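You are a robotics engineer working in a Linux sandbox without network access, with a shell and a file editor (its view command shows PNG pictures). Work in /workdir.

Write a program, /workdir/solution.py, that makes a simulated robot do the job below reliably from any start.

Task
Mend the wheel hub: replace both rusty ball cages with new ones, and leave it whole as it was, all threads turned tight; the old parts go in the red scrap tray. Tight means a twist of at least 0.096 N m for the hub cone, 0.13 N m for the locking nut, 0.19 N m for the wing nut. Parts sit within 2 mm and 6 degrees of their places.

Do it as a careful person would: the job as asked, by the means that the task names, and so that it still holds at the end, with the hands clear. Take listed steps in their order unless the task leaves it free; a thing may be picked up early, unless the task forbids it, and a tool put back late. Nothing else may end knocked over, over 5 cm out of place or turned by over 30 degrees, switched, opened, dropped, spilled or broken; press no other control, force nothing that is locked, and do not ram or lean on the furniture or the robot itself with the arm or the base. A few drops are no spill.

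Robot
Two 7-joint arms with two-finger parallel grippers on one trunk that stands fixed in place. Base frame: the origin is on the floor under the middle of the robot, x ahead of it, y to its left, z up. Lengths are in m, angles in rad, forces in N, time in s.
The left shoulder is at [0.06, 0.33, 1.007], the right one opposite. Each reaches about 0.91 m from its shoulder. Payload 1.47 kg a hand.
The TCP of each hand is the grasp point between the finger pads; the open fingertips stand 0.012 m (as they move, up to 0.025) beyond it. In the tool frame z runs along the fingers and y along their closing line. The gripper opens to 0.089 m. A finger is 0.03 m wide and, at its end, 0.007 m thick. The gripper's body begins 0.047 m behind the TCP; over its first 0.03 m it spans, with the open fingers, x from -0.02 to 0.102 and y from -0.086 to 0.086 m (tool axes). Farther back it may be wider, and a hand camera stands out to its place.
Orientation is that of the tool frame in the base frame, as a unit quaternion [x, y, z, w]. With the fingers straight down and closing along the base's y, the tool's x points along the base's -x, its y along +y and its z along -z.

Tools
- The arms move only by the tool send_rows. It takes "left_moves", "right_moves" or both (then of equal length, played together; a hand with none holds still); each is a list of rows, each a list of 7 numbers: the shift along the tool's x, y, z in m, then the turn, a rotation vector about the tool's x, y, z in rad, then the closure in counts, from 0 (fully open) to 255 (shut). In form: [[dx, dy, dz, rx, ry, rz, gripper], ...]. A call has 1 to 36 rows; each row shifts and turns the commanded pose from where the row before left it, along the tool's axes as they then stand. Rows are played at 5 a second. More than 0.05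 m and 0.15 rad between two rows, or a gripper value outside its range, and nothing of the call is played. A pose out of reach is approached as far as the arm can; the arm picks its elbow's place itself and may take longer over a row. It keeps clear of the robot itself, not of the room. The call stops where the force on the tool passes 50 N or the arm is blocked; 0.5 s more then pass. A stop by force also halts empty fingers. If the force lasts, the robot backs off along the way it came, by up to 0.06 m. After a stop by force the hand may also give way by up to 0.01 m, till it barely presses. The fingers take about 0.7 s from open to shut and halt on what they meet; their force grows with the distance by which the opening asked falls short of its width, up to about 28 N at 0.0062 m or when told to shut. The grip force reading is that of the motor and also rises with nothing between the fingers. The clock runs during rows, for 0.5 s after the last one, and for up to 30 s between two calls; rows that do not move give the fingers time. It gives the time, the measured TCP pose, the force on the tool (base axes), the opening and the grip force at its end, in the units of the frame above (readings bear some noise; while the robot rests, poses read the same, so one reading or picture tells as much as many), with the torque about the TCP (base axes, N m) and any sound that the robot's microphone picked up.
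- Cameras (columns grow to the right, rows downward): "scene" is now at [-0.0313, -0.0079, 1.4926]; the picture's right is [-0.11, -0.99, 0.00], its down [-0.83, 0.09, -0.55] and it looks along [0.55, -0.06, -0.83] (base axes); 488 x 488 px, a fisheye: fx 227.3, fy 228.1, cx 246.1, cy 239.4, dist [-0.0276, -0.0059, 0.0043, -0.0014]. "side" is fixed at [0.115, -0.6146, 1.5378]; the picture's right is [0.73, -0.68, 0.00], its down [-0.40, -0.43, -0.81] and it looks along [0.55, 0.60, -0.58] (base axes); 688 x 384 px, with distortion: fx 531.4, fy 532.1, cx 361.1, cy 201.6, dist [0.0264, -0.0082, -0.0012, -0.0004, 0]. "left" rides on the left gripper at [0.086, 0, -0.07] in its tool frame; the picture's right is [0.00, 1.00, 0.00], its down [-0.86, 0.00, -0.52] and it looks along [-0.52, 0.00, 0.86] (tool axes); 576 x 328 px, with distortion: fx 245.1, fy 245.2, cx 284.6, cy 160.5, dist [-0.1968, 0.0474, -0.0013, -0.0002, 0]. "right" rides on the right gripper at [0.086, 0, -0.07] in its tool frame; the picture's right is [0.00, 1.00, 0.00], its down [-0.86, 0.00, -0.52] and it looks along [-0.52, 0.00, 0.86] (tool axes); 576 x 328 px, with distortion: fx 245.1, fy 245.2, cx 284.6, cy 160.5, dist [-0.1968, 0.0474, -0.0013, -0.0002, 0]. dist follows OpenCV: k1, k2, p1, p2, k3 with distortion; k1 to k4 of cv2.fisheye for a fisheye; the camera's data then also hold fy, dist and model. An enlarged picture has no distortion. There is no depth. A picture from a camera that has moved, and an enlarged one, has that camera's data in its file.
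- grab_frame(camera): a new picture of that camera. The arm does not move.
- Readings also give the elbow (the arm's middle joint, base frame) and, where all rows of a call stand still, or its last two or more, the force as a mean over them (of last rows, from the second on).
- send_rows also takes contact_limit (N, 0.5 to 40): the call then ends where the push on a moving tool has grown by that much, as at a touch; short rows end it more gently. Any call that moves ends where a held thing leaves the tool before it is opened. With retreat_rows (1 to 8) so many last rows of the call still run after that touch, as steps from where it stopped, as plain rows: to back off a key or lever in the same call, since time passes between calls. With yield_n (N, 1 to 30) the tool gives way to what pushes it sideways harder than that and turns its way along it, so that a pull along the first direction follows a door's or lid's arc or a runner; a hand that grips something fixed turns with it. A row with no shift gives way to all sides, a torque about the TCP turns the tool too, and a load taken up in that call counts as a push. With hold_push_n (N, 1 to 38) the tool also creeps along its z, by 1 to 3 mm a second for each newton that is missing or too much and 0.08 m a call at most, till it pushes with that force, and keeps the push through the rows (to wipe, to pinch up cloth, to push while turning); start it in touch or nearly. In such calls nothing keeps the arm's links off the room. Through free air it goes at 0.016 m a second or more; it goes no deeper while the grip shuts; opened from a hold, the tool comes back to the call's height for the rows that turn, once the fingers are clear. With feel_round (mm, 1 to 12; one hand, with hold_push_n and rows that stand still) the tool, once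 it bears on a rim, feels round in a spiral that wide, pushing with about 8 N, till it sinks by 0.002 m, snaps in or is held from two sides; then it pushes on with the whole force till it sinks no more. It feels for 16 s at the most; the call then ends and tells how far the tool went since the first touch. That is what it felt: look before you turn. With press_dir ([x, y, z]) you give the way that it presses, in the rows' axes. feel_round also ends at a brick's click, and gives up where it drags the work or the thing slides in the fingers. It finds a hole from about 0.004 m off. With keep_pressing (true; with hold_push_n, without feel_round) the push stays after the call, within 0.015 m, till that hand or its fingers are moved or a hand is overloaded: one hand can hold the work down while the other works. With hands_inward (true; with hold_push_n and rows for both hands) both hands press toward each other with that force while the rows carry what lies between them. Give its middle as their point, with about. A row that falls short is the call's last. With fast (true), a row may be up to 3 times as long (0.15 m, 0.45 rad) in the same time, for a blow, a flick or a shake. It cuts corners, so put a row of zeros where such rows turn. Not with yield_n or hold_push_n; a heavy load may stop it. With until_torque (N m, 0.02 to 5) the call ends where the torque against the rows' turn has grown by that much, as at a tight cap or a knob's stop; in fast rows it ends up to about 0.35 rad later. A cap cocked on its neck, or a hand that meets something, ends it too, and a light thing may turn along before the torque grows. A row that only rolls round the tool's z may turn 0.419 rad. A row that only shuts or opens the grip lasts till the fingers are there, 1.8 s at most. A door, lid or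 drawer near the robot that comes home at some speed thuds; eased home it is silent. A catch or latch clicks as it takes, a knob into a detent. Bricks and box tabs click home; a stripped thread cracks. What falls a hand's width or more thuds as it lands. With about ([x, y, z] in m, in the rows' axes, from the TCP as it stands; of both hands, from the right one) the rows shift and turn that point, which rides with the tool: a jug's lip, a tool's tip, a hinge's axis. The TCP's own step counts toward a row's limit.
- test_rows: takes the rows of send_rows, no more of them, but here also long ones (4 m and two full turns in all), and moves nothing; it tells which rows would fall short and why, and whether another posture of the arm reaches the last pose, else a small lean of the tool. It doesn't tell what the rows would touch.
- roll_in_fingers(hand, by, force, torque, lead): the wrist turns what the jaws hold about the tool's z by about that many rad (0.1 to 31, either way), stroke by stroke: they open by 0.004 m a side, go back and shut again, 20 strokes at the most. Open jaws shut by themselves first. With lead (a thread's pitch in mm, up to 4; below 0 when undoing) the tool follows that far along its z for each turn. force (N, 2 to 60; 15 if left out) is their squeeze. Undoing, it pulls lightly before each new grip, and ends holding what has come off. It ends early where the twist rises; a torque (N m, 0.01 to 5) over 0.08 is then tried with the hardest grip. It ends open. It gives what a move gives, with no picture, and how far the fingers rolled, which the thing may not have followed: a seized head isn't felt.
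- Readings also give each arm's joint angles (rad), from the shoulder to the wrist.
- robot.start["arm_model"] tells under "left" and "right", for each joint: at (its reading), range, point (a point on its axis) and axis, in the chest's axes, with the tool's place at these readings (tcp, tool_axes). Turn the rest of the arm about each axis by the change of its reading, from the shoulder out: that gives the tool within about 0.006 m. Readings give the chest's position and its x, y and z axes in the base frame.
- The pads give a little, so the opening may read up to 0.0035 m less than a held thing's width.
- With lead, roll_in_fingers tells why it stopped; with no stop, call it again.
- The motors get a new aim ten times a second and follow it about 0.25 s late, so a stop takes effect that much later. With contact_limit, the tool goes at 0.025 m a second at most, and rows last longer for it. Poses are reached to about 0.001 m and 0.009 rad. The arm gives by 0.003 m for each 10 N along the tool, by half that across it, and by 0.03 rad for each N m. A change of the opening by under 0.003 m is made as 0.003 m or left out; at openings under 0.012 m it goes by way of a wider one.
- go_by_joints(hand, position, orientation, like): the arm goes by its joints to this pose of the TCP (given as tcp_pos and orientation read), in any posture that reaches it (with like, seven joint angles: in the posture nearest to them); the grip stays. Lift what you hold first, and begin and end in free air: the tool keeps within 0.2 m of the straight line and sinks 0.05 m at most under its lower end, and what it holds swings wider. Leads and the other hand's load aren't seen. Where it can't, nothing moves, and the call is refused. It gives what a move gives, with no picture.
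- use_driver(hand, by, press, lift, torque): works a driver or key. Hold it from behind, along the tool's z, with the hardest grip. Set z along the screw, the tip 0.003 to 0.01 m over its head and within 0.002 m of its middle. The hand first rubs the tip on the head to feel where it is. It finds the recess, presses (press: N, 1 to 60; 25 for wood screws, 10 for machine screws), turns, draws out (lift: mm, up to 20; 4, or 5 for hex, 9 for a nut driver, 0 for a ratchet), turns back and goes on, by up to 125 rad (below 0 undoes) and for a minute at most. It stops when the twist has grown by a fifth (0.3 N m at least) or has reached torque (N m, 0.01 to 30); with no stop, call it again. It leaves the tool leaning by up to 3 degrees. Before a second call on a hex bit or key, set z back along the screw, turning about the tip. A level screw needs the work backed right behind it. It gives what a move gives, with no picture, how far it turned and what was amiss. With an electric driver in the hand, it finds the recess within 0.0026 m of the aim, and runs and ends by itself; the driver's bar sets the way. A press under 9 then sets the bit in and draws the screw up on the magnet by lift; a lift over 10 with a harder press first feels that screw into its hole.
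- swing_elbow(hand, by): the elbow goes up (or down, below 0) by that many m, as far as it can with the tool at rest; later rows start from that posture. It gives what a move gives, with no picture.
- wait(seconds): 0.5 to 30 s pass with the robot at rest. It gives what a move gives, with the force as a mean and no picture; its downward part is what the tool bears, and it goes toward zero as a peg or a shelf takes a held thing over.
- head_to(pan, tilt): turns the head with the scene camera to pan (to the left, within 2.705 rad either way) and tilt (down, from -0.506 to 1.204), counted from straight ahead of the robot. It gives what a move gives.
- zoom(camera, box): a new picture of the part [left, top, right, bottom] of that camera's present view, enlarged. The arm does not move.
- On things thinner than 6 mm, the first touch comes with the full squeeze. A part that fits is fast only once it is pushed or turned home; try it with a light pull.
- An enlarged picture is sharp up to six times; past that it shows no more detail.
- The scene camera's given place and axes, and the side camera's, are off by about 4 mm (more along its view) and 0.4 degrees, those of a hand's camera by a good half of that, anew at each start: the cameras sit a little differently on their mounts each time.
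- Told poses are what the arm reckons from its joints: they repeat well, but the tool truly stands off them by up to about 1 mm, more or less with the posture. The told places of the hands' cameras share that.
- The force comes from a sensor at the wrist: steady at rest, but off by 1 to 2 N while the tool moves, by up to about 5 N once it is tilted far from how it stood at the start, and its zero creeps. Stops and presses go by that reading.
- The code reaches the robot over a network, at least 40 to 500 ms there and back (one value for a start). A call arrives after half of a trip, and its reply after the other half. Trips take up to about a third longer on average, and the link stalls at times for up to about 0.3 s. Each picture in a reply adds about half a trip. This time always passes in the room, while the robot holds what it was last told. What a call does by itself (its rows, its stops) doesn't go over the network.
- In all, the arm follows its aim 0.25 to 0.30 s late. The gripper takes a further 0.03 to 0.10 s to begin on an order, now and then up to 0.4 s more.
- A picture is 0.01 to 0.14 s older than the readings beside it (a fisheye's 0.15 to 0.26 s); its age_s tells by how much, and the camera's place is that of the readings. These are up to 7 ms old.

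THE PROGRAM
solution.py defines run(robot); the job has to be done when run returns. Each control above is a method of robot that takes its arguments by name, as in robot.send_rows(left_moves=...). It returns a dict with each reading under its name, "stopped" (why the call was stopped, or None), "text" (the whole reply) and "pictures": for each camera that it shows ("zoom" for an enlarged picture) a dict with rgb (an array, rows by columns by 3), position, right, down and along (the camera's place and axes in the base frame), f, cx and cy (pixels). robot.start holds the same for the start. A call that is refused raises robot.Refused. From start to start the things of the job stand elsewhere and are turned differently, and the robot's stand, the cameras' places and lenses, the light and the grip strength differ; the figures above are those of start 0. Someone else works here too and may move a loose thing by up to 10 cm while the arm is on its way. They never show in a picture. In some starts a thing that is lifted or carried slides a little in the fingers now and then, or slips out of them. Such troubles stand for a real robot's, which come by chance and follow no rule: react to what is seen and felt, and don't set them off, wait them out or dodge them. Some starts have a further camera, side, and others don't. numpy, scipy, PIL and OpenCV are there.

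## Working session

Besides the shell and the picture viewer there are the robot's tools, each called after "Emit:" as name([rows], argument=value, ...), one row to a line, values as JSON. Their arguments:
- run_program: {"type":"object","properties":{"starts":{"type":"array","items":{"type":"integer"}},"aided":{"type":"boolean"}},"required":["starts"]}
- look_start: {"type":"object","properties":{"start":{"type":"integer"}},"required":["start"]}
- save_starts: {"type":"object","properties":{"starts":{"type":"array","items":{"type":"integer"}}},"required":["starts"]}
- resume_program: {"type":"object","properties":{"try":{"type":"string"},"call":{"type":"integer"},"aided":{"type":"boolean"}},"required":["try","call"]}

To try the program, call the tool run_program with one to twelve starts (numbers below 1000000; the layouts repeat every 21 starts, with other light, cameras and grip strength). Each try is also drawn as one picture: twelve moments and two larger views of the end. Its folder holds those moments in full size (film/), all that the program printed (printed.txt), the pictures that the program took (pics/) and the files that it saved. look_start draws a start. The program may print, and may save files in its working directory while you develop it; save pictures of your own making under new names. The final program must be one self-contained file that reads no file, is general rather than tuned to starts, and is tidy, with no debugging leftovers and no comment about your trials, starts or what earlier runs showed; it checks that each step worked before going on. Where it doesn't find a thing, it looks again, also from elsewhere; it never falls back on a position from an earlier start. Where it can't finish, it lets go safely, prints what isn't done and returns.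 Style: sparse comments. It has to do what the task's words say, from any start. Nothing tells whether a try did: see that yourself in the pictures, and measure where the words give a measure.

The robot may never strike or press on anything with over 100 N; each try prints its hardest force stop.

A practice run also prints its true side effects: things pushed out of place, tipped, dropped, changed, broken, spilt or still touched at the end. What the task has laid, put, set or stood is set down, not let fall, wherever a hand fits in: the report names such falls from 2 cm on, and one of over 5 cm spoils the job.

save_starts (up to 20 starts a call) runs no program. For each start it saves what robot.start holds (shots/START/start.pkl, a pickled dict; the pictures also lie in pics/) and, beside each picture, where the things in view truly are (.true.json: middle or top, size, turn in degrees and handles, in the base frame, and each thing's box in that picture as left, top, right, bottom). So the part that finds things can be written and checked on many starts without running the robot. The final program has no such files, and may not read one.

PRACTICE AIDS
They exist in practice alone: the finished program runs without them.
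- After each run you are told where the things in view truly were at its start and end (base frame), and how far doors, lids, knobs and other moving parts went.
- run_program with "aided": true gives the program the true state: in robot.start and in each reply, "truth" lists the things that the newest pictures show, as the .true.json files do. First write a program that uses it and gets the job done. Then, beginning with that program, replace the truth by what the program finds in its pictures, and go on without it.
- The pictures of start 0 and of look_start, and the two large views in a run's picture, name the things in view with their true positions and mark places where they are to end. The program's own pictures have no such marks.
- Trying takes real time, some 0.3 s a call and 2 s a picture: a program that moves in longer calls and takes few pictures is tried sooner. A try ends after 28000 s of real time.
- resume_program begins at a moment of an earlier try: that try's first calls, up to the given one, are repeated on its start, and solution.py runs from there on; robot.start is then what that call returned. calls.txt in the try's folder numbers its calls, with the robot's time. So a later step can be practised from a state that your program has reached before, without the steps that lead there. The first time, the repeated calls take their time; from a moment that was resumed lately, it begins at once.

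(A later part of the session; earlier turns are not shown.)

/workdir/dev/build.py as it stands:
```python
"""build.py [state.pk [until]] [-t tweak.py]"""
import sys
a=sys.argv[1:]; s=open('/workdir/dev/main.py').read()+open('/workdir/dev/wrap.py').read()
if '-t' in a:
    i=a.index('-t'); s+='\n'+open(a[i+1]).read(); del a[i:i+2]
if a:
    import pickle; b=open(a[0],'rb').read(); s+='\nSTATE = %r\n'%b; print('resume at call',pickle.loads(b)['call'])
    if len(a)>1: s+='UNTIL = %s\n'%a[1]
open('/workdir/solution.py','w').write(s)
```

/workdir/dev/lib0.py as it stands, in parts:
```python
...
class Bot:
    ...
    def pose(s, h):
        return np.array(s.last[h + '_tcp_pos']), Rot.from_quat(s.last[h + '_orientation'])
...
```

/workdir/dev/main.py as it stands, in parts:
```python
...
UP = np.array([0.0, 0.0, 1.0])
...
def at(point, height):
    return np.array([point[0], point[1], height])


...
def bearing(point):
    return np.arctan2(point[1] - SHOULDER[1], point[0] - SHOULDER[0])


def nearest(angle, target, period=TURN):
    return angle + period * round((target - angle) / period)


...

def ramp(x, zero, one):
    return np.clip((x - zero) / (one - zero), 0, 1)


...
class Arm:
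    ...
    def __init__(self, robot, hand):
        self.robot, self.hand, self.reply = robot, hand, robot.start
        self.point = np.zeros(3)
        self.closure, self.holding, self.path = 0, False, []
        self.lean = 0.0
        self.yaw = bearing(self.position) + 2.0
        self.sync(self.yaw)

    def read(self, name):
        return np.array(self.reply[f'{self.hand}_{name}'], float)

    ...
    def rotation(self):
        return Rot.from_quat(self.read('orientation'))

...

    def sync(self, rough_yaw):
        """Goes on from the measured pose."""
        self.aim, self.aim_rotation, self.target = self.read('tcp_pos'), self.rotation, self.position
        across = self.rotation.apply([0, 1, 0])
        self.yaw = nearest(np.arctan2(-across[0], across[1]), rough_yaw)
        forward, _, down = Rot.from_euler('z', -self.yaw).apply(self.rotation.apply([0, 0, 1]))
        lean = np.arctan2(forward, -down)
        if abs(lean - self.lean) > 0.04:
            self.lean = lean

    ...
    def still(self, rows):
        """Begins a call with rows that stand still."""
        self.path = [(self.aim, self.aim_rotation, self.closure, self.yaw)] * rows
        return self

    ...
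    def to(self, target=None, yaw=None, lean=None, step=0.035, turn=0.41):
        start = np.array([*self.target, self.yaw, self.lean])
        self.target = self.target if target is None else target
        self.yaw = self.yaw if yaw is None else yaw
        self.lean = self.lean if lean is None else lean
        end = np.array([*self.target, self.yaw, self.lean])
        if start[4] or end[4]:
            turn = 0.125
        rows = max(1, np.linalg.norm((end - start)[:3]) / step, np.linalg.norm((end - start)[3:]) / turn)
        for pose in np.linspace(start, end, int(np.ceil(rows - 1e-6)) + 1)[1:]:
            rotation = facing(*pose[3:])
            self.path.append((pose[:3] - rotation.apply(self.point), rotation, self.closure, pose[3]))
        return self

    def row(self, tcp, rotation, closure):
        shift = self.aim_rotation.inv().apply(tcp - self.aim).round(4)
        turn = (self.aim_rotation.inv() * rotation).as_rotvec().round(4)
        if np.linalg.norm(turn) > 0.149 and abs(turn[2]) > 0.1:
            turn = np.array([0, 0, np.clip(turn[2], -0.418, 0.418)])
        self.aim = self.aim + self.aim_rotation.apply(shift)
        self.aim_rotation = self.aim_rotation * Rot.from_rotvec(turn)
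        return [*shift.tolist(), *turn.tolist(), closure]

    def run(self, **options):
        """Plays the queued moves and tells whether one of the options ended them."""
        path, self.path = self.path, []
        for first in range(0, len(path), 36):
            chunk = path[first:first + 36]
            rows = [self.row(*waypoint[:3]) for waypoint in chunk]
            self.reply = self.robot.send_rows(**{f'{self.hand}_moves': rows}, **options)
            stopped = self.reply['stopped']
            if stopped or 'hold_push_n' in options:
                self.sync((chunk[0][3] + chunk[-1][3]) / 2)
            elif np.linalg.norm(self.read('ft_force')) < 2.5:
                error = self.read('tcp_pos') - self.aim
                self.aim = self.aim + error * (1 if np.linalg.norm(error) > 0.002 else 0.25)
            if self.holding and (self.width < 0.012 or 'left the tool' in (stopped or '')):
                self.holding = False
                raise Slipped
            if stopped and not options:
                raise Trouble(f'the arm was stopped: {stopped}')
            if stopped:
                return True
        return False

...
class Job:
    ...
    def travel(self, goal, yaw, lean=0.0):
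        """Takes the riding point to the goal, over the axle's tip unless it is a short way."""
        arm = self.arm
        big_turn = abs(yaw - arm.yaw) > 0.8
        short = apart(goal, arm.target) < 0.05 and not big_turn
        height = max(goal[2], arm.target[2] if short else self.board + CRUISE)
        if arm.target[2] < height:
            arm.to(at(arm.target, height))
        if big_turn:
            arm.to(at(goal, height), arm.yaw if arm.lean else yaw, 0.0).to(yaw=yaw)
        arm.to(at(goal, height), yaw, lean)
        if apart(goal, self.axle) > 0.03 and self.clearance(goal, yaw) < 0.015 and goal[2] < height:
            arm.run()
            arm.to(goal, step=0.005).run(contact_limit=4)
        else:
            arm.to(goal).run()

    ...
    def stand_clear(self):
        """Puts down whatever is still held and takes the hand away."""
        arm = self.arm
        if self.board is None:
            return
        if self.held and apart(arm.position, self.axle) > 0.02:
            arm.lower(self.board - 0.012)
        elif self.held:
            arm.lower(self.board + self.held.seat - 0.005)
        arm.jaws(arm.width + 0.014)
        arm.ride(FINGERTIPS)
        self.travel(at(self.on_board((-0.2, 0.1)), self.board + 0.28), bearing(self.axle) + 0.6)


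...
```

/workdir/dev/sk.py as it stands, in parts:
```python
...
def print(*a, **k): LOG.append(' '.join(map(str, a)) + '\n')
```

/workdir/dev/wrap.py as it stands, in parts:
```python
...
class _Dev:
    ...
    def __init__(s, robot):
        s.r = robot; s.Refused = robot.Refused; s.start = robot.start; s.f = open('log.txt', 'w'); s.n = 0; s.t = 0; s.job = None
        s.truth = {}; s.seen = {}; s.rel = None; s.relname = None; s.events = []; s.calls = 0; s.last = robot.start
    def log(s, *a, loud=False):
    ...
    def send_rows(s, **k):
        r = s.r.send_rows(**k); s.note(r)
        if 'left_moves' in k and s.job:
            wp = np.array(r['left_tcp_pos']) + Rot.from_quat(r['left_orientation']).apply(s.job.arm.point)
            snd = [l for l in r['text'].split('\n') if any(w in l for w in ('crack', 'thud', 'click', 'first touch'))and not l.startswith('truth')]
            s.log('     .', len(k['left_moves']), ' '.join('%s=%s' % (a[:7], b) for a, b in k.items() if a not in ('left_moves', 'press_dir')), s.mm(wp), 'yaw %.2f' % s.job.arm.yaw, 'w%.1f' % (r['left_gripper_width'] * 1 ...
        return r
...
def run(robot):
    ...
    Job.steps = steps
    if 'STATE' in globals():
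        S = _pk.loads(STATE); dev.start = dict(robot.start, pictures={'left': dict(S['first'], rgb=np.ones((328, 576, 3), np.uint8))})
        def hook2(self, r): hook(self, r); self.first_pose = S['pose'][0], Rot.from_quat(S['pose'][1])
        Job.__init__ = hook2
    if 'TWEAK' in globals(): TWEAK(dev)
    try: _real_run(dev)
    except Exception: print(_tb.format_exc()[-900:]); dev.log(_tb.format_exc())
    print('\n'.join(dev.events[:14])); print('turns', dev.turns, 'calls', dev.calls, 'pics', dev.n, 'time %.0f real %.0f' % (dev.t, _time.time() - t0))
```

```bash
cd /workdir && cat runs/021_start11/log.txt | tail -50; ls runs/021_start11; tail -5 runs/021_start11/calls.txt | cut -c1-1500
```

```text
   0 === STEP 0 find the hub call 0 axle None None
   0 > find_hub wing nut
   5      . 10  [-0.6 0.6 224.8] yaw 0.00 w88.8 F [0.0, 0.1, -0.3] Tz -0.01 
   5    picture 0 left
   7      . 2  [-0.2 -0.2 194.1] yaw 0.00 w0.0 F [0.0, 0.2, 0.2] Tz -0.01 
  11      . 31 contact=2.5 [0.0 0.3 178.5] yaw 0.00 w0.0 F [-0.4, 0.0, 0.4] Tz -0.01 stopped in row 18 (left hand): the force on the tool changed by as muc
  12      . 1  [-0.4 -0.2 204.5] yaw 0.00 w0.0 F [-0.3, 0.0, -0.4] Tz -0.01 
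  14      . 2  [-0.0 0.1 205.0] yaw 0.00 w88.8 F [-0.2, 0.1, -0.1] Tz -0.01 
  14    picture 1 zoom
  14    match 0.58 [0.6 -0.9 154.0] yaw 1.6
  16      . 5  [0.3 0.2 205.2] yaw 1.57 w88.8 F [-0.1, 0.2, 0.0] Tz -0.01 
  16    picture 2 zoom
  16    match 0.57 [-3.0 3.0 154.0] yaw 1.6
  18      . 5  [0.3 0.6 205.1] yaw 3.14 w88.8 F [-0.1, 0.4, 0.3] Tz 0.0 
  18    picture 3 zoom
  18    match 0.69 [-6.9 -0.6 154.0] yaw 1.6
  20      . 5  [0.2 0.0 205.3] yaw 4.72 w88.8 F [0.2, 0.0, 0.1] Tz -0.01 
  20    picture 4 zoom
  20    match 0.61 [-3.9 -4.2 154.0] yaw 1.6
  20 < find_hub wing nut  place None undone 0.00 err [ 3.7 -0.3] true [('[-0.9 -1.0 166.8]', -90.0, 0)]
  20 === STEP 1 find the scrap tray call 14 axle [600.9 101. ] 0.7582000499999
  20 > find_tray 
  23      . 14  [95.2 101.2 280.2] yaw 0.20 w88.8 F [-0.2, 0.4, 0.2] Tz -0.01 
calls.txt
film
film.png
log.txt
p000.pkl
p001.pkl
p002.pkl
p003.pkl
p004.pkl
pics
printed.txt
solution.py
state00.pk
state01.pk
11 17.9 s send_rows
12 18.0 s zoom
13 19.9 s send_rows
14 20.1 s zoom
15 23.0 s send_rows
```

```bash
cd /workdir && cat dev/sk.py
```

```text
import numpy as np, cv2, time
from scipy.spatial.transform import Rotation as Rot

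UP = np.array([0.0, 0.0, 1.0])
SHOULDER = np.array([0.06, 0.33])
CAM_P = np.array([0.086, 0.0, -0.07])
CAM_R = np.array([[0, 1, 0], [-0.8557, 0, -0.5175], [-0.5175, 0, 0.8557]])
AXLE_TOP = 0.178
LEAN = np.radians(40)
PITCH = 0.001

def facing(yaw, lean=0.0):
    return Rot.from_euler('z', yaw) * Rot.from_quat([0, 1, 0, 0]) * Rot.from_euler('y', -lean)
def counts(w): return int(np.clip(round(255 * (1 - w / 0.0895)), 0, 255))
def tip(w): return np.sqrt(0.055 ** 2 - ((w - 0.018) / 2) ** 2) - 0.03
def at(xy, z): return np.array([xy[0], xy[1], z])
def bearing(xy): return np.arctan2(xy[1] - SHOULDER[1], xy[0] - SHOULDER[0])

class Lost(Exception): pass
class Arm:
    def __init__(s, robot, hand):
        s.robot, s.hand, s.last, s.grip = robot, hand, robot.start, 0
        s.sync()
    def read(s, k): return np.array(s.last[s.hand + '_' + k])
    @property
    def pos(s): return s.read('tcp_pos')
    @property
    def rot(s): return Rot.from_quat(s.read('orientation'))
    @property
    def width(s): return float(s.read('gripper_width'))
    def sync(s): s.p, s.R = s.pos, s.rot
    seen = {}; held = None; rel = None
    def watch(s):
        r = s.last; T = [t for t in r.get('truth', []) if 'centre' in t]
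        for t in T:
            c = np.array(t['centre'])
            if t['name'] in ('red scrap tray', 'axle jig', 'hub shell', 'wing nut', 'locking nut', 'dust shield', 'hub cone') and t['name'] != s.held:
                o = s.seen.get(t['name'])
                if o is not None and np.linalg.norm((c - o)[:2]) > 0.006: print('%4.0f ** MOVED' % r['time'], t['name'], o, '->', c, t['yaw'], t['tilt'], 'tcp', s.pos.round(3))
                s.seen[t['name']] = c
        if s.held:
            s.seen.pop(s.held, None)
            c = [t for t in T if t['name'] == s.held]
            if c:
                t = min(c, key=lambda t: np.linalg.norm(np.array(t['centre']) - s.pos))
                rel = s.rot.inv().apply(np.array(t['centre']) - s.pos)
                if s.rel is None: s.rel = rel if np.linalg.norm(rel) < 0.05 else None
                elif np.linalg.norm(rel - s.rel) > 0.0019 and (len(c) > 1 or 'cage' not in s.held or np.linalg.norm(rel) < 0.05):
                    print('%4.0f ** SLIDE' % r['time'], s.held, ((rel - s.rel) * 1000).round(1), 'tilt', t['tilt'], 'w %.1f' % (s.width * 1000), 'tcp', s.pos.round(3)); s.rel = rel
            if s.width < 0.012 or 'left the tool' in (r['stopped'] or ''):
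                print('%4.0f ** LOST' % r['time'], s.held, s.pos.round(3), s.width, r['stopped'], [l for l in r['text'].split('\n') if not l.startswith(('left', 'right', 'chest', 'head', 'time', 'truth', 'stopped'))]); raise Lost
    def take(s, name): s.held, s.rel = name, None
    def play(s, path, **opt):
        for i in range(0, len(path), 36):
            rows, p, R = [], s.p, s.R
            for q, Q, g in path[i:i + 36]:
                d = np.round(R.inv().apply(q - p), 4); t = np.round((R.inv() * Q).as_rotvec(), 4)
                if abs(t[2]) > 0.145: t[:2] = 0
                rows.append([*map(float, d), *map(float, t), int(g)])
                p, R = p + R.apply(d), R * Rot.from_rotvec(t)
            s.last = s.robot.send_rows(**{s.hand + '_moves': rows}, **opt)
            s.grip = rows[-1][6]; s.p, s.R = p, R
            if s.hand == 'left': s.watch()
            if s.last['stopped'] or 'hold_push_n' in opt:
                s.sync()
                return s.last['stopped']
    def line(s, p, R=None, step=0.045, grip=None, start=None, rstep=0.14):
        p0, R0 = start or (s.p, s.R)
        t = np.zeros(3) if R is None else (R0.inv() * R).as_rotvec()
        n = int(max(1, np.ceil(np.linalg.norm(p - p0) / step - 1e-6), np.ceil(np.linalg.norm(t) / rstep)))
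        return [(p0 + (p - p0) * k / n, R0 * Rot.from_rotvec(t * k / n), s.grip if grip is None else grip) for k in range(1, n + 1)]
    def go(s, p, R=None, step=0.045, grip=None, **opt): return s.play(s.line(p, R, step, grip), **opt)
    def via(s, pts, R=None, grip=None, **opt):
        path = []
        for i, p in enumerate(pts):
            path += s.line(p, R if i >= len(pts) - 2 else None, grip=grip, start=path[-1][:2] if path else None)
        return s.play(path, **opt)
    def spin(s, a, p=None, grip=None, step=0.41):
        n = int(np.ceil(abs(a) / step - 1e-6)); p = s.p if p is None else p
        return [(s.p + (p - s.p) * k / n, s.R * Rot.from_rotvec([0, 0, -a * k / n]), s.grip if grip is None else grip) for k in range(1, n + 1)]
    def jaws(s, g):
        if g < 255: s.held = None
        return s.play([(s.p, s.R, g)])
    def hold(s, g): return [(s.p, s.R, g)]
    def settle(s, p, R=None, tol=0.0004, tries=4):
        for k in range(tries):
            e = p - s.pos
            if np.linalg.norm(e[:2]) < tol and abs(e[2]) < 2 * tol: break
            if np.linalg.norm(e) > 0.004: print('SETTLE FAR', e); raise Lost
            s.play([(s.p + e + 0.002 * UP, R or s.R, s.grip), (s.p + e, R or s.R, s.grip), (s.p + e, R or s.R, s.grip)])
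        return k

class Job:
    def __init__(s, robot):
        s.robot = robot; s.arm = Arm(robot, 'left'); s.t0 = time.time(); s.known = {}; s.parked = {}; s.npic = 0
    def log(s, tag, *names):
        a = s.arm; r = a.last
        tr = ['%s %s y%d t%d' % (t['name'][:6], ((np.array(t['centre']) - at(s.hub0, s.B)) * 1000).round().astype(int), t['yaw'], t['tilt']) for t in r.get('truth', []) if t['name'] in names and 'centre' in t]
        print('%4.0f %-14s' % (r['time'], tag), ((a.pos - at(s.hub0, s.B)) * 1000).round(1), 'w%.1f' % (a.width * 1000), 'F', r['left_ft_force'], 'Tz', r['left_wrist_torque'][2], (r['stopped'] or '')[-25:], '|', '; '.join(tr), *[l for l in r['text'].split('\n') if 'sound' in l or 'hear' in l or 'crack' in l or 'thud' in l or 'click' in l], flush=True)
    def look(s, P, half, tag):
        a = s.arm; c = CAM_R @ (a.rot.inv().apply(P - a.pos) - CAM_P)
        x, y = c[:2] / c[2]; r2 = x * x + y * y; k = 1 - 0.1968 * r2 + 0.0474 * r2 * r2
        u, v, h = 284.6 + 245 * x * k, 160.5 + 245 * y * k, min(160, max(27, half / c[2] * 245)); w = h * 576 / 328
        u, v = np.clip(u, w, 576 - w), np.clip(v, h, 328 - h)
        r = s.robot.zoom(camera='left', box=[int(u - w), int(v - h), int(u + w), int(v + h)])
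        s.keep(r, 'zoom', tag)
    def keep(s, r, cam, tag):
        import pickle
        pic = dict(r['pictures'][cam], tcp=s.arm.pos, quat=s.arm.rot.as_quat(), truth=r.get('truth'), width=s.arm.width)
        pickle.dump(pic, open('p%02d_%s.pkl' % (s.npic, tag), 'wb')); s.npic += 1
        if 'truth' in r: s.arm.last['truth'] = r['truth']
    def frame(s, tag): s.keep(s.robot.grab_frame(camera='left'), 'left', tag)
    def true(s, name, near=None):
        c = [np.array(t['centre']) for t in s.arm.last['truth'] if t['name'] == name and 'centre' in t]
        if not c: return None
        return c[0] if near is None else min(c, key=lambda p: np.linalg.norm(p[:2] - near[:2]))
    def travel(s, p, R, grip=None, height=None):
        a = s.arm; h = max(s.B + 0.225 if height is None else height, p[2])
        pts = ([at(a.p, h)] if a.p[2] < h - 0.002 else []) + [at(p, h), p]
        st = a.via(pts, R, grip)
        if st: s.log('TRAVEL STOP')
        return st
    def lower(s, z, limit=3, over=0.003, step=0.005):
        a = s.arm; path = a.line(at(a.p, z + 0.004), step=step) if a.p[2] > z + 0.005 else []
        path += a.line(at(a.p, z - over), step=0.001, start=path[-1][:2] if path else None)
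        return a.play(path, contact_limit=limit)
    def lift(s, z):
        a = s.arm
        for k in range(3):
            if not a.go(at(a.p, z), step=0.005, contact_limit=10): return
            s.log('LIFT STOP')
        raise Lost
    def unscrew(s, name, z, yaw, width, gap, stroke):
        a = s.arm; lo = bearing(s.hub) + np.pi - stroke / 2
        s.travel(at(s.hub, s.B + 0.22), facing(yaw), counts(width + 0.014))
        s.look(at(s.hub, z), 0.03, name[:4])
        z += tip(width); a.go(at(s.hub, z)); a.settle(at(s.hub, z))
        turned = 0
        for k in range(20):
            a.jaws(255); p0 = a.pos; z0 = p0[2]
            if k == 0:
                s.log('grip ' + name[:4], name)
                a.play(a.spin(0.15, step=0.05)); s.log(' break', name); first = 0.15
            else: first = 0
            ang = lo + stroke - yaw
            dz = PITCH * ang / 2 / np.pi
            path = a.spin(ang - first, at(a.p, z0 + dz))
            pull = turned > 4.2 * 2 * np.pi
            if pull: path += [(path[-1][0] + 0.0025 * UP, path[-1][1], 255)] * 2
            a.play(path); turned += ang; z += dz
            if stroke == np.pi and k > 0 and k < 6:
                s.ends.append((p0[:2] + a.pos[:2]) / 2); s.hub = np.mean(s.ends, 0)
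            if pull and a.pos[2] - z0 - dz > 0.0013 and a.read('ft_force')[2] > -2:
                s.log(' off %.2f' % (turned / 2 / np.pi), name); break
            g = counts(gap); yaw = lo
            a.play(a.hold(g) + a.spin(-stroke, at(s.hub, z), g))
        a.take(name); s.lift(s.B + 0.215)
        a.play(a.spin(-stroke + 0.01))
        return lo
    def park(s, name, xy, yaw, width, below, lean=0):
        a = s.arm
        s.look(a.pos + a.rot.apply([0, 0, 0.024]), 0.03, 'held_' + name[:4]); s.log('held', name)
        z = s.B + below
        s.travel(at(xy, z + 0.012), facing(yaw, lean), height=a.p[2]); s.log('over', name)
        s.lower(z); s.log('set %.1f' % ((a.pos[2] - z) * 1000), name)
        s.known[name] = (a.pos, yaw)
        a.jaws(counts(width + 0.012))
        a.go(a.p + (0.045 if not lean else 0.03) * UP)
        s.look(at(xy, s.B + 0.005), 0.03, 'parked_' + name[:4]); s.log('parked', name); s.parked[name] = s.true(name)
    def to_tray(s, lean):
        a = s.arm; name = 'rusty ball cage'
        s.look(a.pos + a.rot.apply([0, 0, 0.024]), 0.03, 'held_rusty'); s.log('held', name)
        T = s.tray + [0, 0.02 * (1 if lean else -1), 0]
        R = facing(bearing(T) + 0.3, np.radians(22))
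        s.travel(at(T, s.B + 0.09) - R.apply([0, 0, 0.024]), R, height=a.p[2])
        s.frame('tray'); t = s.true('red scrap tray'); s.log('tray', 'red scrap tray', name)
        if t is not None: T = T + t - s.tray; s.tray = t
        p = at(T, s.B + 0.004 + 0.008) - R.apply([0, 0, 0.024])
        a.go(p + 0.02 * UP); s.lower(p[2], over=0); s.log('in tray', name)
        a.jaws(counts(0.036)); a.go(a.p + 0.07 * UP); s.frame('tray_after'); s.log('left', name)
    def onto_axle(s, name, R, off, bottom, seat, limit=4, entry=0):
        """off: TCP relative to the part's axis; bottom: TCP height over the part's underside"""
        a = s.arm; z = s.B + AXLE_TOP + bottom - entry; p = at(s.hub + off[:2], z + 0.003)
        s.travel(p + 0.004 * UP, R, height=z + 0.012 + entry)
        s.look(at(s.hub, s.B + AXLE_TOP + 0.01), 0.03, 'onto_' + name[:4])
        a.go(p); n = a.settle(p); s.log('above %d' % n, name)
        if a.go(at(a.p, z - 0.005), step=0.001, contact_limit=3):
            s.log('BLOCKED %.1f' % ((a.pos[2] - z) * 1000), name)
            a.play(a.hold(255) * 5, hold_push_n=8, feel_round=3, press_dir=[float(v) for v in a.R.inv().apply(-UP)]); s.log('felt', name)
            print('    ', [l for l in a.last['text'].split('\n') if not l.startswith(('left_', 'right_', 'chest', 'head', 'time'))])
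        z = s.B + seat + bottom
        s.lower(z, limit); s.log('seated %.1f' % ((a.pos[2] - z) * 1000), name)
        return a.pos[2] - z
    def screw(s, name, width, gap, stroke, seat_z, goal):
        a = s.arm; a.held = None; room = stroke; T = []; slow = 0; turned = 0; g = counts(gap)
        sym = np.pi / 3 if stroke > 4 else np.pi
        yawof = lambda: np.arctan2(*a.rot.apply([-1, 0, 0])[1::-1])
        for k in range(80):
            if room < (0.25 if stroke > 4 else -0.5 if slow else 0.25):
                back = sym * np.floor((stroke + 0.3 - room) / sym)
                a.play(a.hold(g) + a.spin(back, at(s.hub, a.pos[2]), g)); a.jaws(255); room += back
            y0 = yawof()
            if slow:
                a.play(a.spin(-(0.1 if not T or T[-1] < 0.15 else 0.05), step=0.05)); T.append(float(a.read('wrist_torque')[2]))
                slow = 4 if T[-1] > 0.09 else slow - 1
            else:
                push = 0.0012 if turned < 9 else 0.0; z = a.pos[2]
                if push: a.play([(at(a.p, z - push), a.R, 255)])
                if a.play(a.spin(-room, at(a.p, z - PITCH * room / 2 / np.pi - push), step=0.27), until_torque=0.12):
                    slow = 4; s.log(' twist %.2f' % (turned / 2 / np.pi), name)
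            d = (y0 - yawof() + 0.3) % (2 * np.pi) - 0.3; room -= d; turned += d
            if T and T[-1] > goal or turned > 60: break
        print('     torques', T); s.log(' tight %.2f' % (turned / 2 / np.pi), name)
        a.jaws(counts(width + 0.014)); a.go(at(s.hub, s.B + 0.22)); s.look(at(s.hub, s.B + 0.15), 0.03, 'done_' + name[:4]); s.log(' done', name)
    def fetch(s, name, width, lean=0):
        a = s.arm; p, yaw = s.known[name]
        s.travel(p + 0.045 * UP, facing(yaw, lean), counts(width + 0.014))
        s.look(at(p, s.B + 0.005), 0.03, 'fetch_' + name[:4]); s.log('fetch', name)
        s.frame('fetchf_' + name[:4]); t = s.true(name)
        if t is not None and np.linalg.norm((t - s.parked[name])[:2]) > 0.002: p = p + at(t - s.parked[name], 0); a.go(p + 0.045 * UP)
        a.go(p); a.settle(p); a.jaws(255); s.log('grip', name); a.take(name)
        e = a.pos - p
        a.go(a.p + 0.02 * UP, step=0.01)
        return a.pos * 0 + e, p[2] - s.B + e[2]
    def run(s):
        a = s.arm; robot = s.robot
        right = Arm(robot, 'right'); right.go(np.array([0.33, -0.42, 1.1]))
        a.last = right.last
        s.frame('start')
        s.hub0 = s.true('hub shell')[:2]; s.hub = s.hub0.copy(); s.B = B = 0.759; s.ends = []
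        H = lambda dx, dy: s.hub0 + [dx, dy]
        a.go(at(H(-0.12, -0.1), B + 0.28), facing(0)); s.frame('over1'); s.tray = s.true('red scrap tray')
        cages = sorted([np.array(t['centre']) for t in a.last['truth'] if t['name'] == 'new ball cage'], key=lambda p: -p[1])
        a.go(at(H(-0.12, 0.2), B + 0.28), facing(0.3)); s.frame('over2')
        a.go(at(s.hub, B + 0.22), facing(0))
        for k in range(4):
            if k: a.play(a.spin(np.pi / 2))
            s.look(at(s.hub, B + 0.02), 0.1, 'cal%d' % k); s.look(at(s.hub, B + 0.165), 0.035, 'wing%d' % k)
        a.play(a.spin(-np.pi))
        a.go(at(s.hub, B + AXLE_TOP + tip(0) + 0.006), grip=255); s.lower(B + AXLE_TOP + tip(0), 2); s.log('axle top')
        s.B = B = a.pos[2] - tip(0) - AXLE_TOP; print('B', B)
        a.go(at(s.hub, B + 0.22))
        spots = {'wing nut': H(-0.115, 0.06), 'locking nut': H(-0.115, 0.0), 'dust shield': H(-0.115, -0.06), 'hub cone': H(-0.035, 0.2), 'hub shell': H(-0.035, 0.28)}
        y = s.unscrew('wing nut', B + 0.1555, np.pi / 2, 0.019, 0.075, np.pi); print('hub', (s.hub - s.hub0) * 1000, np.std(s.ends, 0) * 1000)
        s.park('wing nut', spots['wing nut'], 0.1, 0.019, tip(0.019) + 0.0015)
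        y = s.unscrew('locking nut', B + 0.147, 0, 0.017, 0.027, np.radians(300))
        s.park('locking nut', spots['locking nut'], 0.1, 0.017, tip(0.017) + 0.001)
        z = B + 0.1345 + tip(0.034)
        s.travel(at(s.hub, z), facing(0.1), counts(0.047)); a.settle(at(s.hub, z)); a.jaws(255); s.log('grip shield', 'dust shield'); a.take('dust shield')
        s.lift(B + 0.215)
        s.park('dust shield', spots['dust shield'], 0.1, 0.034, tip(0.034) + 0.0015)
        y = s.unscrew('hub cone', B + 0.1345, 0, 0.017, 0.027, np.radians(300))
        s.park('hub cone', spots['hub cone'], 0.4, 0.017, tip(0.017) + 0.0065)
        s.spots = spots; s.cages = cages; s.second()
    def second(s):
        a = s.arm; B = s.B; spots = s.spots; cages = s.cages; H = lambda dx, dy: s.hub0 + [dx, dy]
        s.travel(at(s.hub, B + 0.22), facing(0.1), counts(0.030))
        y0 = bearing(s.hub); a.play(a.spin(np.pi + y0 - 0.1))
        C = [-0.015, 0, 0.0249]; R = facing(y0 + np.pi, -np.radians(70))
        p = at(s.hub + 0.003 * np.array([np.cos(y0), np.sin(y0)]), B + 0.1275) - R.apply(C)
        a.go(p + 0.065 * UP, R); s.look(at(s.hub, B + 0.127), 0.03, 'upper')
        a.go(p + 0.005 * UP); a.settle(p + 0.005 * UP)
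        s.lower(p[2], 2); s.log('rim %.1f' % ((a.pos[2] - p[2]) * 1000))
        a.jaws(255); s.log('grip upper', 'rusty ball cage'); a.take('rusty ball cage')
        s.lift(p[2] + 0.07); s.look(a.pos + a.rot.apply(C), 0.03, 'held_rusty')
        T = s.tray + [0, -0.02, 0]; R = facing(bearing(T) + np.pi, -np.radians(50))
        s.travel(at(T, B + 0.12) - R.apply(C), R, height=a.p[2]); s.frame('tray'); s.log('tray', 'red scrap tray', 'rusty ball cage')
        t = s.true('red scrap tray')
        if t is not None: T = T + t - s.tray; s.tray = t
        p = at(T, B + 0.004 + 0.0095) - R.apply(C)
        a.go(p + 0.02 * UP); s.lower(p[2], over=0); s.log('in tray', 'rusty ball cage')
        a.jaws(counts(0.036)); a.go(a.p + 0.1 * UP); s.frame('tray_after'); s.log('left', 'rusty ball cage')
        a.go(at(a.p, B + 0.22)); a.go(at(s.hub, B + 0.23), facing(y0 + np.pi)); a.play(a.spin(-np.pi + 0.3))
        s.third()
    def third(s, skip=False):
        a = s.arm; B = s.B; spots = s.spots; cages = s.cages; H = lambda dx, dy: s.hub0 + [dx, dy]
        R = facing(bearing(s.hub) + 0.3, LEAN)
        off = -R.apply([0, 0, tip(0.052) - 0.012])
        p = at(s.hub, B + 0.1195) + off
        s.travel(at(p, B + 0.22), R, counts(0.066)); s.look(at(s.hub, B + 0.127), 0.04, 'shell')
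        a.go(p); a.settle(p); a.jaws(255); s.log('grip shell', 'hub shell'); a.take('hub shell')
        s.lift(p[2] + 0.135)
        s.park('hub shell', spots['hub shell'], 0.3, 0.052, p[2] - B - 0.055, LEAN)
        offc = -R.apply([0.004, 0, tip(0.026) - 0.006])
        p = at(s.hub, B + 0.055) + offc
        s.travel(at(p, B + 0.22), R, counts(0.04)); a.go(p + 0.04 * UP); s.look(at(s.hub, B + 0.055), 0.03, 'lower')
        a.go(p, step=0.005, contact_limit=4); s.log('down'); a.settle(p); a.jaws(255); s.log('grip lower', 'rusty ball cage'); a.take('rusty ball cage')
        s.lift(p[2] + 0.135); s.to_tray(1)
        s.travel(at(s.hub, B + 0.22) + offc, R, 0); s.look(at(s.hub, B + 0.055), 0.03, 'bare')
        # new lower cage
        name = 'new ball cage'; c = cages[1]; R2 = facing(bearing(c) + 0.4, LEAN); off2 = -R2.apply([0.004, 0, tip(0.026) - 0.006])
        s.travel(c + off2 + 0.045 * UP, R2, counts(0.04)); s.look(c, 0.03, 'new0'); s.log('new', name)
        c = s.true(name, c); p = c + off2 + (B - 0.759) * UP
        a.go(p, step=0.005, contact_limit=4); s.log('down'); a.settle(p); a.jaws(255); s.log('grip new', name); a.take(name)
        a.go(a.p + 0.02 * UP, step=0.01)
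        s.onto_axle(name, R, offc, offc[2] + 0.003, 0.052)
        a.jaws(counts(0.04)); a.go(a.p + 0.04 * UP); s.look(at(s.hub, B + 0.055), 0.03, 'lower_new'); s.log('lower new', name)
        e, bottom = s.fetch('hub shell', 0.052, LEAN)
        s.onto_axle('hub shell', R, off, bottom, 0.055)
        a.jaws(counts(0.066)); a.go(at(a.p, B + 0.22)); s.look(at(s.hub, B + 0.127), 0.04, 'shell_on'); s.log('shell on', 'hub shell', name)
        c = cages[0]; s.travel(c + 0.07 * UP, facing(0), counts(0.04)); s.look(c, 0.03, 'new1'); s.log('new', name)
        c = s.true(name, c); p = at(c, B + 0.011 + tip(0.026))
        a.go(p, step=0.015); a.settle(p); a.jaws(255); s.log('grip new', name); a.take(name); bottom = a.pos[2] - B - 0.012
        a.go(a.p + 0.02 * UP, step=0.01)
        s.onto_axle(name, facing(0), np.zeros(3), bottom, 0.128)
        a.jaws(counts(0.04)); a.go(at(a.p, B + 0.22)); s.look(at(s.hub, B + 0.127), 0.03, 'upper_new'); s.log('upper new', name)
        for name, w, gap, stroke, seat, goal in [('hub cone', 0.017, 0.027, np.radians(300), 0.128, 0.2), ('dust shield', 0.034, 0, 0, 0.133, 0), ('locking nut', 0.017, 0.027, np.radians(300), 0.146, 0.29), ('wing nut', 0.019, 0.075, np.pi, 0.154, 0.38)]:
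            e, bottom = s.fetch(name, w)
            if stroke:
                hi = bearing(s.hub) + np.pi + stroke / 2
                s.travel(at(s.hub, B + 0.225), facing(0.3)); a.play(a.spin(hi - 0.3))
                s.onto_axle(name, facing(hi), np.zeros(3), bottom, seat + 0.006)
                s.screw(name, w, gap, stroke, B + seat + bottom, goal)
                q = a.read('joint angles')[6]
                if q > -1.5: a.play(a.spin(-(q + 1.8)))
            else:
                s.onto_axle(name, facing(0.1), np.zeros(3), bottom, seat, entry=0.011)
                a.jaws(counts(w + 0.012)); a.go(at(s.hub, B + 0.22))
        a.go(at(H(-0.2, 0), B + 0.25), facing(0, 0.4)); s.frame('end'); print('real', time.time() - s.t0)

def run(robot):
    np.set_printoptions(suppress=True)
    s = Job(robot)
    try: s.run()
    except Lost:
        a = s.arm; n = a.held; a.held = None; s.frame('lost0'); s.log('lost', n)
        a.last = robot.wait(seconds=2); s.keep(robot.grab_frame(camera='scene'), 'scene', 'lost_scene'); s.log('lost', n)
        a.go(at(a.p, s.B + 0.25), grip=0); s.frame('lost1'); s.log('lost', n)
    open('log.txt', 'w').write(''.join(LOG))
    for l in LOG:
        if any(k in l for k in ('**', 'BLOCK', 'STOP', 'FAR', 'lost', 'tight', 'upper new')): _print(l[:170], end='' if len(l) <= 170 else '\n')
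_print = print; LOG = []
def print(*a, **k): LOG.append(' '.join(map(str, a)) + '\n')
```

```bash
cd /workdir && cat runs/021_start11/printed.txt | cut -c1-900
cat > solution.py <<'EOF'
import numpy as np
def run(robot):
    for ax in (0, 2):
      for s in (0.001, 0.002, 0.003, 0.004, 0.006, 0.01, 0.02):
        d = [0, 0, 0]; d[ax] = s
        try:
            robot.send_rows(left_moves=[[*d, 0, 0, -0.41, 0], [*[-v for v in d], 0, 0, 0.41, 0]]); print(ax, s, 'ok')
        except robot.Refused as e:
            print(ax, s, str(e)[:200]); break
    for t in (0.001, 0.005, 0.01, 0.03):
        try:
            robot.send_rows(left_moves=[[0, 0, 0, t, 0, -0.41, 0], [0, 0, 0, -t, 0, 0.41, 0]]); print('t', t, 'ok')
        except robot.Refused as e:
            print('t', t, str(e)[:50]); break
    print(robot.start['arm_model']['left'])
EOF
```

```text
Stopped: row 2 steps farther than a row can; nothing moved. Not done: find the scrap tray, find the new cages, take off the wing nut, take off the locking nut, take off the dust shield, take off the hub cone, take off the upper rusty cage, take off the hub shell, take off the lower rusty cage, fit the new lower cage, fit the hub shell, fit the new upper cage, fit the hub cone, fit the dust shield, fit the locking nut, fit the wing nut.

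turns [] calls 15 pics 5 time 23 real 27
```

Emit:
run_program(starts=[0], aided=true)

```text
start 0: the program ran to its end; ended at 6 s after 8 calls; force stops 0; side effects: none; picture: runs/022_start0/film.png
truly, at the start (base frame, m): new ball cage middle [0.545, 0.0, 0.774], turned -90.0 degrees; hub shell middle [0.65, 0.15, 0.85], turned -90.0 degrees; new ball cage middle [0.545, -0.06, 0.774], turned -90.0 degrees; dust shield middle [0.65, 0.15, 0.898], turned -90.0 degrees; locking nut middle [0.65, 0.15, 0.909], turned -90.0 degrees; wing nut middle [0.65, 0.15, 0.925], turned -90.0 degrees; red scrap tray top [0.653, -0.016, 0.763], turned -19.0 degrees; red scrap tray middle [0.653, -0.016, 0.771], turned -19.0 degrees
truly, at the end (base frame, m): new ball cage middle [0.545, 0.0, 0.774], turned -90.0 degrees; hub shell middle [0.65, 0.15, 0.85], turned -90.0 degrees; new ball cage middle [0.545, -0.06, 0.774], turned -90.0 degrees; dust shield middle [0.65, 0.15, 0.898], turned -90.0 degrees; locking nut middle [0.65, 0.15, 0.909], turned -90.0 degrees; wing nut middle [0.65, 0.15, 0.925], turned -90.0 degrees; red scrap tray top [0.653, -0.016, 0.763], turned -19.0 degrees; red scrap tray middle [0.653, -0.016, 0.771], turned -19.0 degrees
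0 0.001 ok
0 0.002 row 1 steps farther than a row can; nothing moved
2 0.001 ok
2 0.002 row 1 steps farther than a row can; nothing moved
t 0.001 ok
t 0.005 ok
t 0.01 ok
t 0.03 ok
{'at': [1.20183, -0.51191, -0.47421, 1.92929, -0.22689, 1.67325, -2.38464], 'range': [[-3.05433, 3.05433], [-2.02458, 2.05949], [-3.05433, 3.05433], [-0.05236, 3.15905], [-3.05433, 3.05433], [-1.65806, 3.10669], [-3.05433, 3.05433]], 'point': [[0.06, 0.33, 0.0], [0.06, 0.33, 0.0], [0.0082, 0.4639, 0.2554], [0.0453, 0.4345, 0.2783], [0.2992, 0.2184, 0.3885], [0.2992, 0.2184, 0.3885], [0.3544, 0.1662, 0.2915]], 'axis': [[0.0, 0.0, -1.0], [0.9327, 0.3607, 0.0], [0.1767, -0.4569, -0.8718], [0.6862, 0.6922, -0.2237], [-0.7228, 0.6834, -0.1023], [0.687, 0.7266, 0.0001], [-0.0001, 0.0, 1.0]], 'slides': [False, False, False, False, False, False, False], 'tcp': [0.3545, 0.1662, 0.1417], 'tool_axes': [[-1.0, 0.0005, -0.0001], [0.0005, 1.0, 0.0], [0.0001, 0.0, -1.0]]}
```

```bash
cd /workdir && python - <<'EOF'
import re
p='dev/main.py'; s=open(p).read()
def rep(a,b,n=1):
    global s
    assert s.count(a)==n,(a,s.count(a)); s=s.replace(a,b)
rep("""        self.lean = 0.0
        self.yaw = bearing(self.position) + 2.0
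        self.sync(self.yaw)
""","""        self.lean = 0.0
        self.sync()
""")
rep("""    def sync(self, rough_yaw):
        \"\"\"Goes on from the measured pose.\"\"\"
        self.aim, self.aim_rotation, self.target = self.read('tcp_pos'), self.rotation, self.position
        across = self.rotation.apply([0, 1, 0])
        self.yaw = nearest(np.arctan2(-across[0], across[1]), rough_yaw)
""","""    def sync(self):
        \"\"\"Goes on from the measured pose; the last joint tells which way round the wrist is wound.\"\"\"
        self.aim, self.aim_rotation, self.target = self.read('tcp_pos'), self.rotation, self.position
        across = self.rotation.apply([0, 1, 0])
        self.yaw = nearest(np.arctan2(-across[0], across[1]), bearing(self.aim) + self.read('joint angles')[6] + np.pi)
""")
rep("""        if start[4] or end[4]:
            turn = 0.125
        rows = max(1, np.linalg.norm((end - start)[:3]) / step, np.linalg.norm((end - start)[3:]) / turn)
""","""        distance, angle = np.linalg.norm((end - start)[:3]), np.linalg.norm((end - start)[3:])
        if start[4] or end[4] or distance > 0.005:
            turn = 0.125
        rows = max(1, distance / step, angle / turn)
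""")
rep("""        shift = self.aim_rotation.inv().apply(tcp - self.aim).round(4)
        turn = (self.aim_rotation.inv() * rotation).as_rotvec().round(4)
        if np.linalg.norm(turn) > 0.149 and abs(turn[2]) > 0.1:
            turn = np.array([0, 0, np.clip(turn[2], -0.418, 0.418)])
""","""        \"\"\"The step to a pose, cut to what a row may do; the next row makes up for the rest.\"\"\"
        shift = self.aim_rotation.inv().apply(tcp - self.aim)
        turn = (self.aim_rotation.inv() * rotation).as_rotvec()
        if abs(turn[2]) > 0.149:
            shift, turn = limited(shift, 0.001), limited(turn * UP, 0.418)
        else:
            shift, turn = limited(shift, 0.049), limited(turn, 0.149)
""")
rep("""def ramp(x, zero, one):""","""def limited(vector, length):
    return (vector * length / max(np.linalg.norm(vector), length)).round(4)


def ramp(x, zero, one):""")
rep("self.sync((chunk[0][3] + chunk[-1][3]) / 2)","self.sync()")
rep("""            chunk = path[first:first + 36]
            rows = [self.row(*waypoint[:3]) for waypoint in chunk]
""","""            rows = [self.row(*waypoint) for waypoint in path[first:first + 36]]
""")
rep("self.path = [(self.aim, self.aim_rotation, self.closure, self.yaw)] * rows","self.path = [(self.aim, self.aim_rotation, self.closure)] * rows")
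rep("rotation, self.closure, pose[3]))","rotation, self.closure))")
rep("arm.to(at(goal, height), arm.yaw if arm.lean else yaw, 0.0).to(yaw=yaw)","arm.to(at(goal, height), arm.yaw + bearing(goal) - bearing(arm.target), 0.0).to(yaw=yaw)")
rep("""        if self.board is None:
            return
        if self.held and""","""        if self.board is None:
            return
        arm.sync()
        if self.held and""")
open(p,'w').write(s)
p='dev/wrap.py'; s=open(p).read()
rep("""            snd = [l""","""            dy = s.job.arm.yaw - (bearing(r['left_tcp_pos']) + r['left_joint angles'][6] + np.pi)
            if len(k['left_moves']) < 36 and not r['stopped']: s.dy = (min(s.dy[0], dy), max(s.dy[1], dy)); s.q7 = (min(s.q7[0], r['left_joint angles'][6]), max(s.q7[1], r['left_joint angles'][6]))
            snd = [l""")
rep("s.truth = {};","s.dy = (9, -9); s.q7 = (9, -9); s.truth = {};")
rep("'time %.0f real %.0f'","'dy %.1f %.1f' % dev.dy, 'q7 %.2f %.2f' % dev.q7, 'time %.0f real %.0f'")
open(p,'w').write(s)
EOF
python dev/build.py && python -c "import ast;ast.parse(open('solution.py').read())"
```

```text
(no output)
```

Emit:
run_program(starts=[11,12], aided=true)

```text
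start 11: the program ran to its end; ended at 915 s after 411 calls; force stops 0; side effects: none; picture: runs/023_start11/film.png
truly, at the start (base frame, m): new ball cage middle [0.495, -0.05, 0.774], turned -90.0 degrees; hub shell middle [0.6, 0.1, 0.85], turned -90.0 degrees; new ball cage middle [0.495, -0.11, 0.774], turned -90.0 degrees; dust shield middle [0.6, 0.1, 0.898], turned -90.0 degrees; locking nut middle [0.6, 0.1, 0.909], turned -90.0 degrees; wing nut middle [0.6, 0.1, 0.925], turned -90.0 degrees; red scrap tray top [0.615, -0.13, 0.763], turned -90.0 degrees; hub board middle [0.56, 0.1, 0.767], turned -90.0 degrees; axle jig middle [0.6, 0.1, 0.848], turned -90.0 degrees
truly, at the end (base frame, m): new ball cage middle [0.6, 0.1, 0.814], turned -81.0 degrees; hub shell middle [0.601, 0.101, 0.85], turned -87.0 degrees; new ball cage middle [0.6, 0.1, 0.886], turned -73.0 degrees; dust shield middle [0.6, 0.099, 0.898], turned -92.0 degrees; locking nut middle [0.6, 0.1, 0.909], turned 135.0 degrees; wing nut middle [0.6, 0.1, 0.925], turned 56.0 degrees; rusty ball cage middle [0.617, -0.109, 0.766], turned -102.0 degrees; rusty ball cage middle [0.619, -0.156, 0.766], turned -107.0 degrees; red scrap tray top [0.615, -0.13, 0.763], turned -90.0 degrees; hub board middle [0.56, 0.1, 0.767], turned -90.0 degrees; axle jig middle [0.6, 0.1, 0.848], turned -90.0 degrees; spare pedal middle [0.479, -0.606, 0.761], turned -4.0 degrees
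truly, parts that move: pliers handle turns from -6 (shut) to 32 (open) degrees: -0 at the start, -0 to -0 on the way, -0 at the end; fourth length of chain turns from -100 (shut) to 100 (open) degrees: 0 at the start, 0 to 0 on the way, 0 at the end; fifth length of chain turns from -100 (shut) to 100 (open) degrees: -0 at the start, -0 to -0 on the way, -0 at the end; third length of chain turns from -100 (shut) to 100 (open) degrees: -0 at the start, -0 to -0 on the way, -0 at the end; sixth length of chain turns from -100 (shut) to 100 (open) degrees: -0 at the start, -0 to -0 on the way, -0 at the end; seventh length of chain turns from -100 (shut) to 100 (open) degrees: 0 at the start, 0 to 0 on the way, 0 at the end; second length of chain turns from -100 (shut) to 100 (open) degrees: -0 at the start, -0 to -0 on the way, -0 at the end; derailleur cage turns from 0 (shut) to 70 (open) degrees: -0 at the start, -0 to -0 on the way, -0 at the end
The hub is mended.
 142 ** SLIDE wing nut [ 1.8 -1.   0.3] tilt 0 w 0.0188 at [-114.8 59.8 19.5]
 230 ** SLIDE locking nut [ 2.1  0.2 -0.3] tilt 0 w 0.0168 at [-115.4 -0.5 19.5]
 458      . 5 hold_pu=8 feel_ro=3 [1.2 -1.1 76.1] yaw -0.11 w25.2 F [-0.3, 0.7, -0.5] Tz -0.08 
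 471      . 5 hold_pu=8 feel_ro=6 [0.1 0.1 51.1] yaw -0.11 w24.8 F [-0.6, 0.5, 0.6] Tz -0.1 stopped in row 5 (left hand): it sank and bears again, or 
 549 ** SLIDE hub cone [-1.7 -0.7  0.5] tilt 0 w 0.0168 at [-0.1 0.4 181.7]
 564      . 5 hold_pu=8 feel_ro=3 [0.2 0.1 130.9] yaw 5.36 w16.8 F [1.8, 0.0, -1.1] Tz -0.01 stopped in row 5 (left hand): it sank and bears again, or
 774 ** SLIDE wing nut [-1.8  1.3 -0.4] tilt 0 w 0.0188 at [0.6 0.5 198.5]
 792      . 5 hold_pu=8 feel_ro=3 [0.1 0.1 160.2] yaw 4.32 w18.4 F [-2.0, 0.7, 0.3] Tz 0.02 stopped in row 5 (left hand): it sank and bears again, or 
turns ['-0.01', '-0.07', '-0.00'] calls 411 pics 36 dy -1.8 2.0 q7 -3.07 2.90 time 915 real 1714

start 12: the program ran to its end; ended at 72 s after 67 calls; force stops 0; side effects: none; picture: runs/023_start12/film.png
truly, at the start (base frame, m): new ball cage middle [0.595, 0.0, 0.774], turned -90.0 degrees; hub shell middle [0.7, 0.15, 0.85], turned -90.0 degrees; new ball cage middle [0.595, -0.06, 0.774], turned -90.0 degrees; dust shield middle [0.7, 0.15, 0.898], turned -90.0 degrees; locking nut middle [0.7, 0.15, 0.909], turned -90.0 degrees; wing nut middle [0.7, 0.15, 0.925], turned -90.0 degrees; red scrap tray top [0.715, -0.08, 0.763], turned -90.0 degrees; hub board middle [0.66, 0.15, 0.767], turned -90.0 degrees; axle jig middle [0.7, 0.15, 0.848], turned -90.0 degrees
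truly, at the end (base frame, m): new ball cage middle [0.595, 0.0, 0.774], turned -90.0 degrees; hub shell middle [0.7, 0.15, 0.85], turned -90.0 degrees; new ball cage middle [0.595, -0.06, 0.774], turned -90.0 degrees; dust shield middle [0.7, 0.15, 0.898], turned -90.0 degrees; locking nut middle [0.7, 0.15, 0.909], turned -90.0 degrees; wing nut middle [0.7, 0.15, 0.925], turned -90.0 degrees; rusty ball cage middle [0.7, 0.15, 0.886], turned -90.0 degrees; red scrap tray top [0.715, -0.08, 0.763], turned -90.0 degrees; hub board middle [0.66, 0.15, 0.767], turned -90.0 degrees; axle jig middle [0.7, 0.15, 0.848], turned -90.0 degrees
truly, parts that move: pliers handle turns from -6 (shut) to 32 (open) degrees: -0 at the start, -0 to -0 on the way, -0 at the end
Stopped: the new lower cage is not to be seen. Not done: find the new cages, take off the wing nut, take off the locking nut, take off the dust shield, take off the hub cone, take off the upper rusty cage, take off the hub shell, take off the lower rusty cage, fit the new lower cage, fit the hub shell, fit the new upper cage, fit the hub cone, fit the dust shield, fit the locking nut, fit the wing nut.

turns [] calls 67 pics 31 dy -4.8 0.3 q7 -2.84 2.18 time 72 real 73
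```

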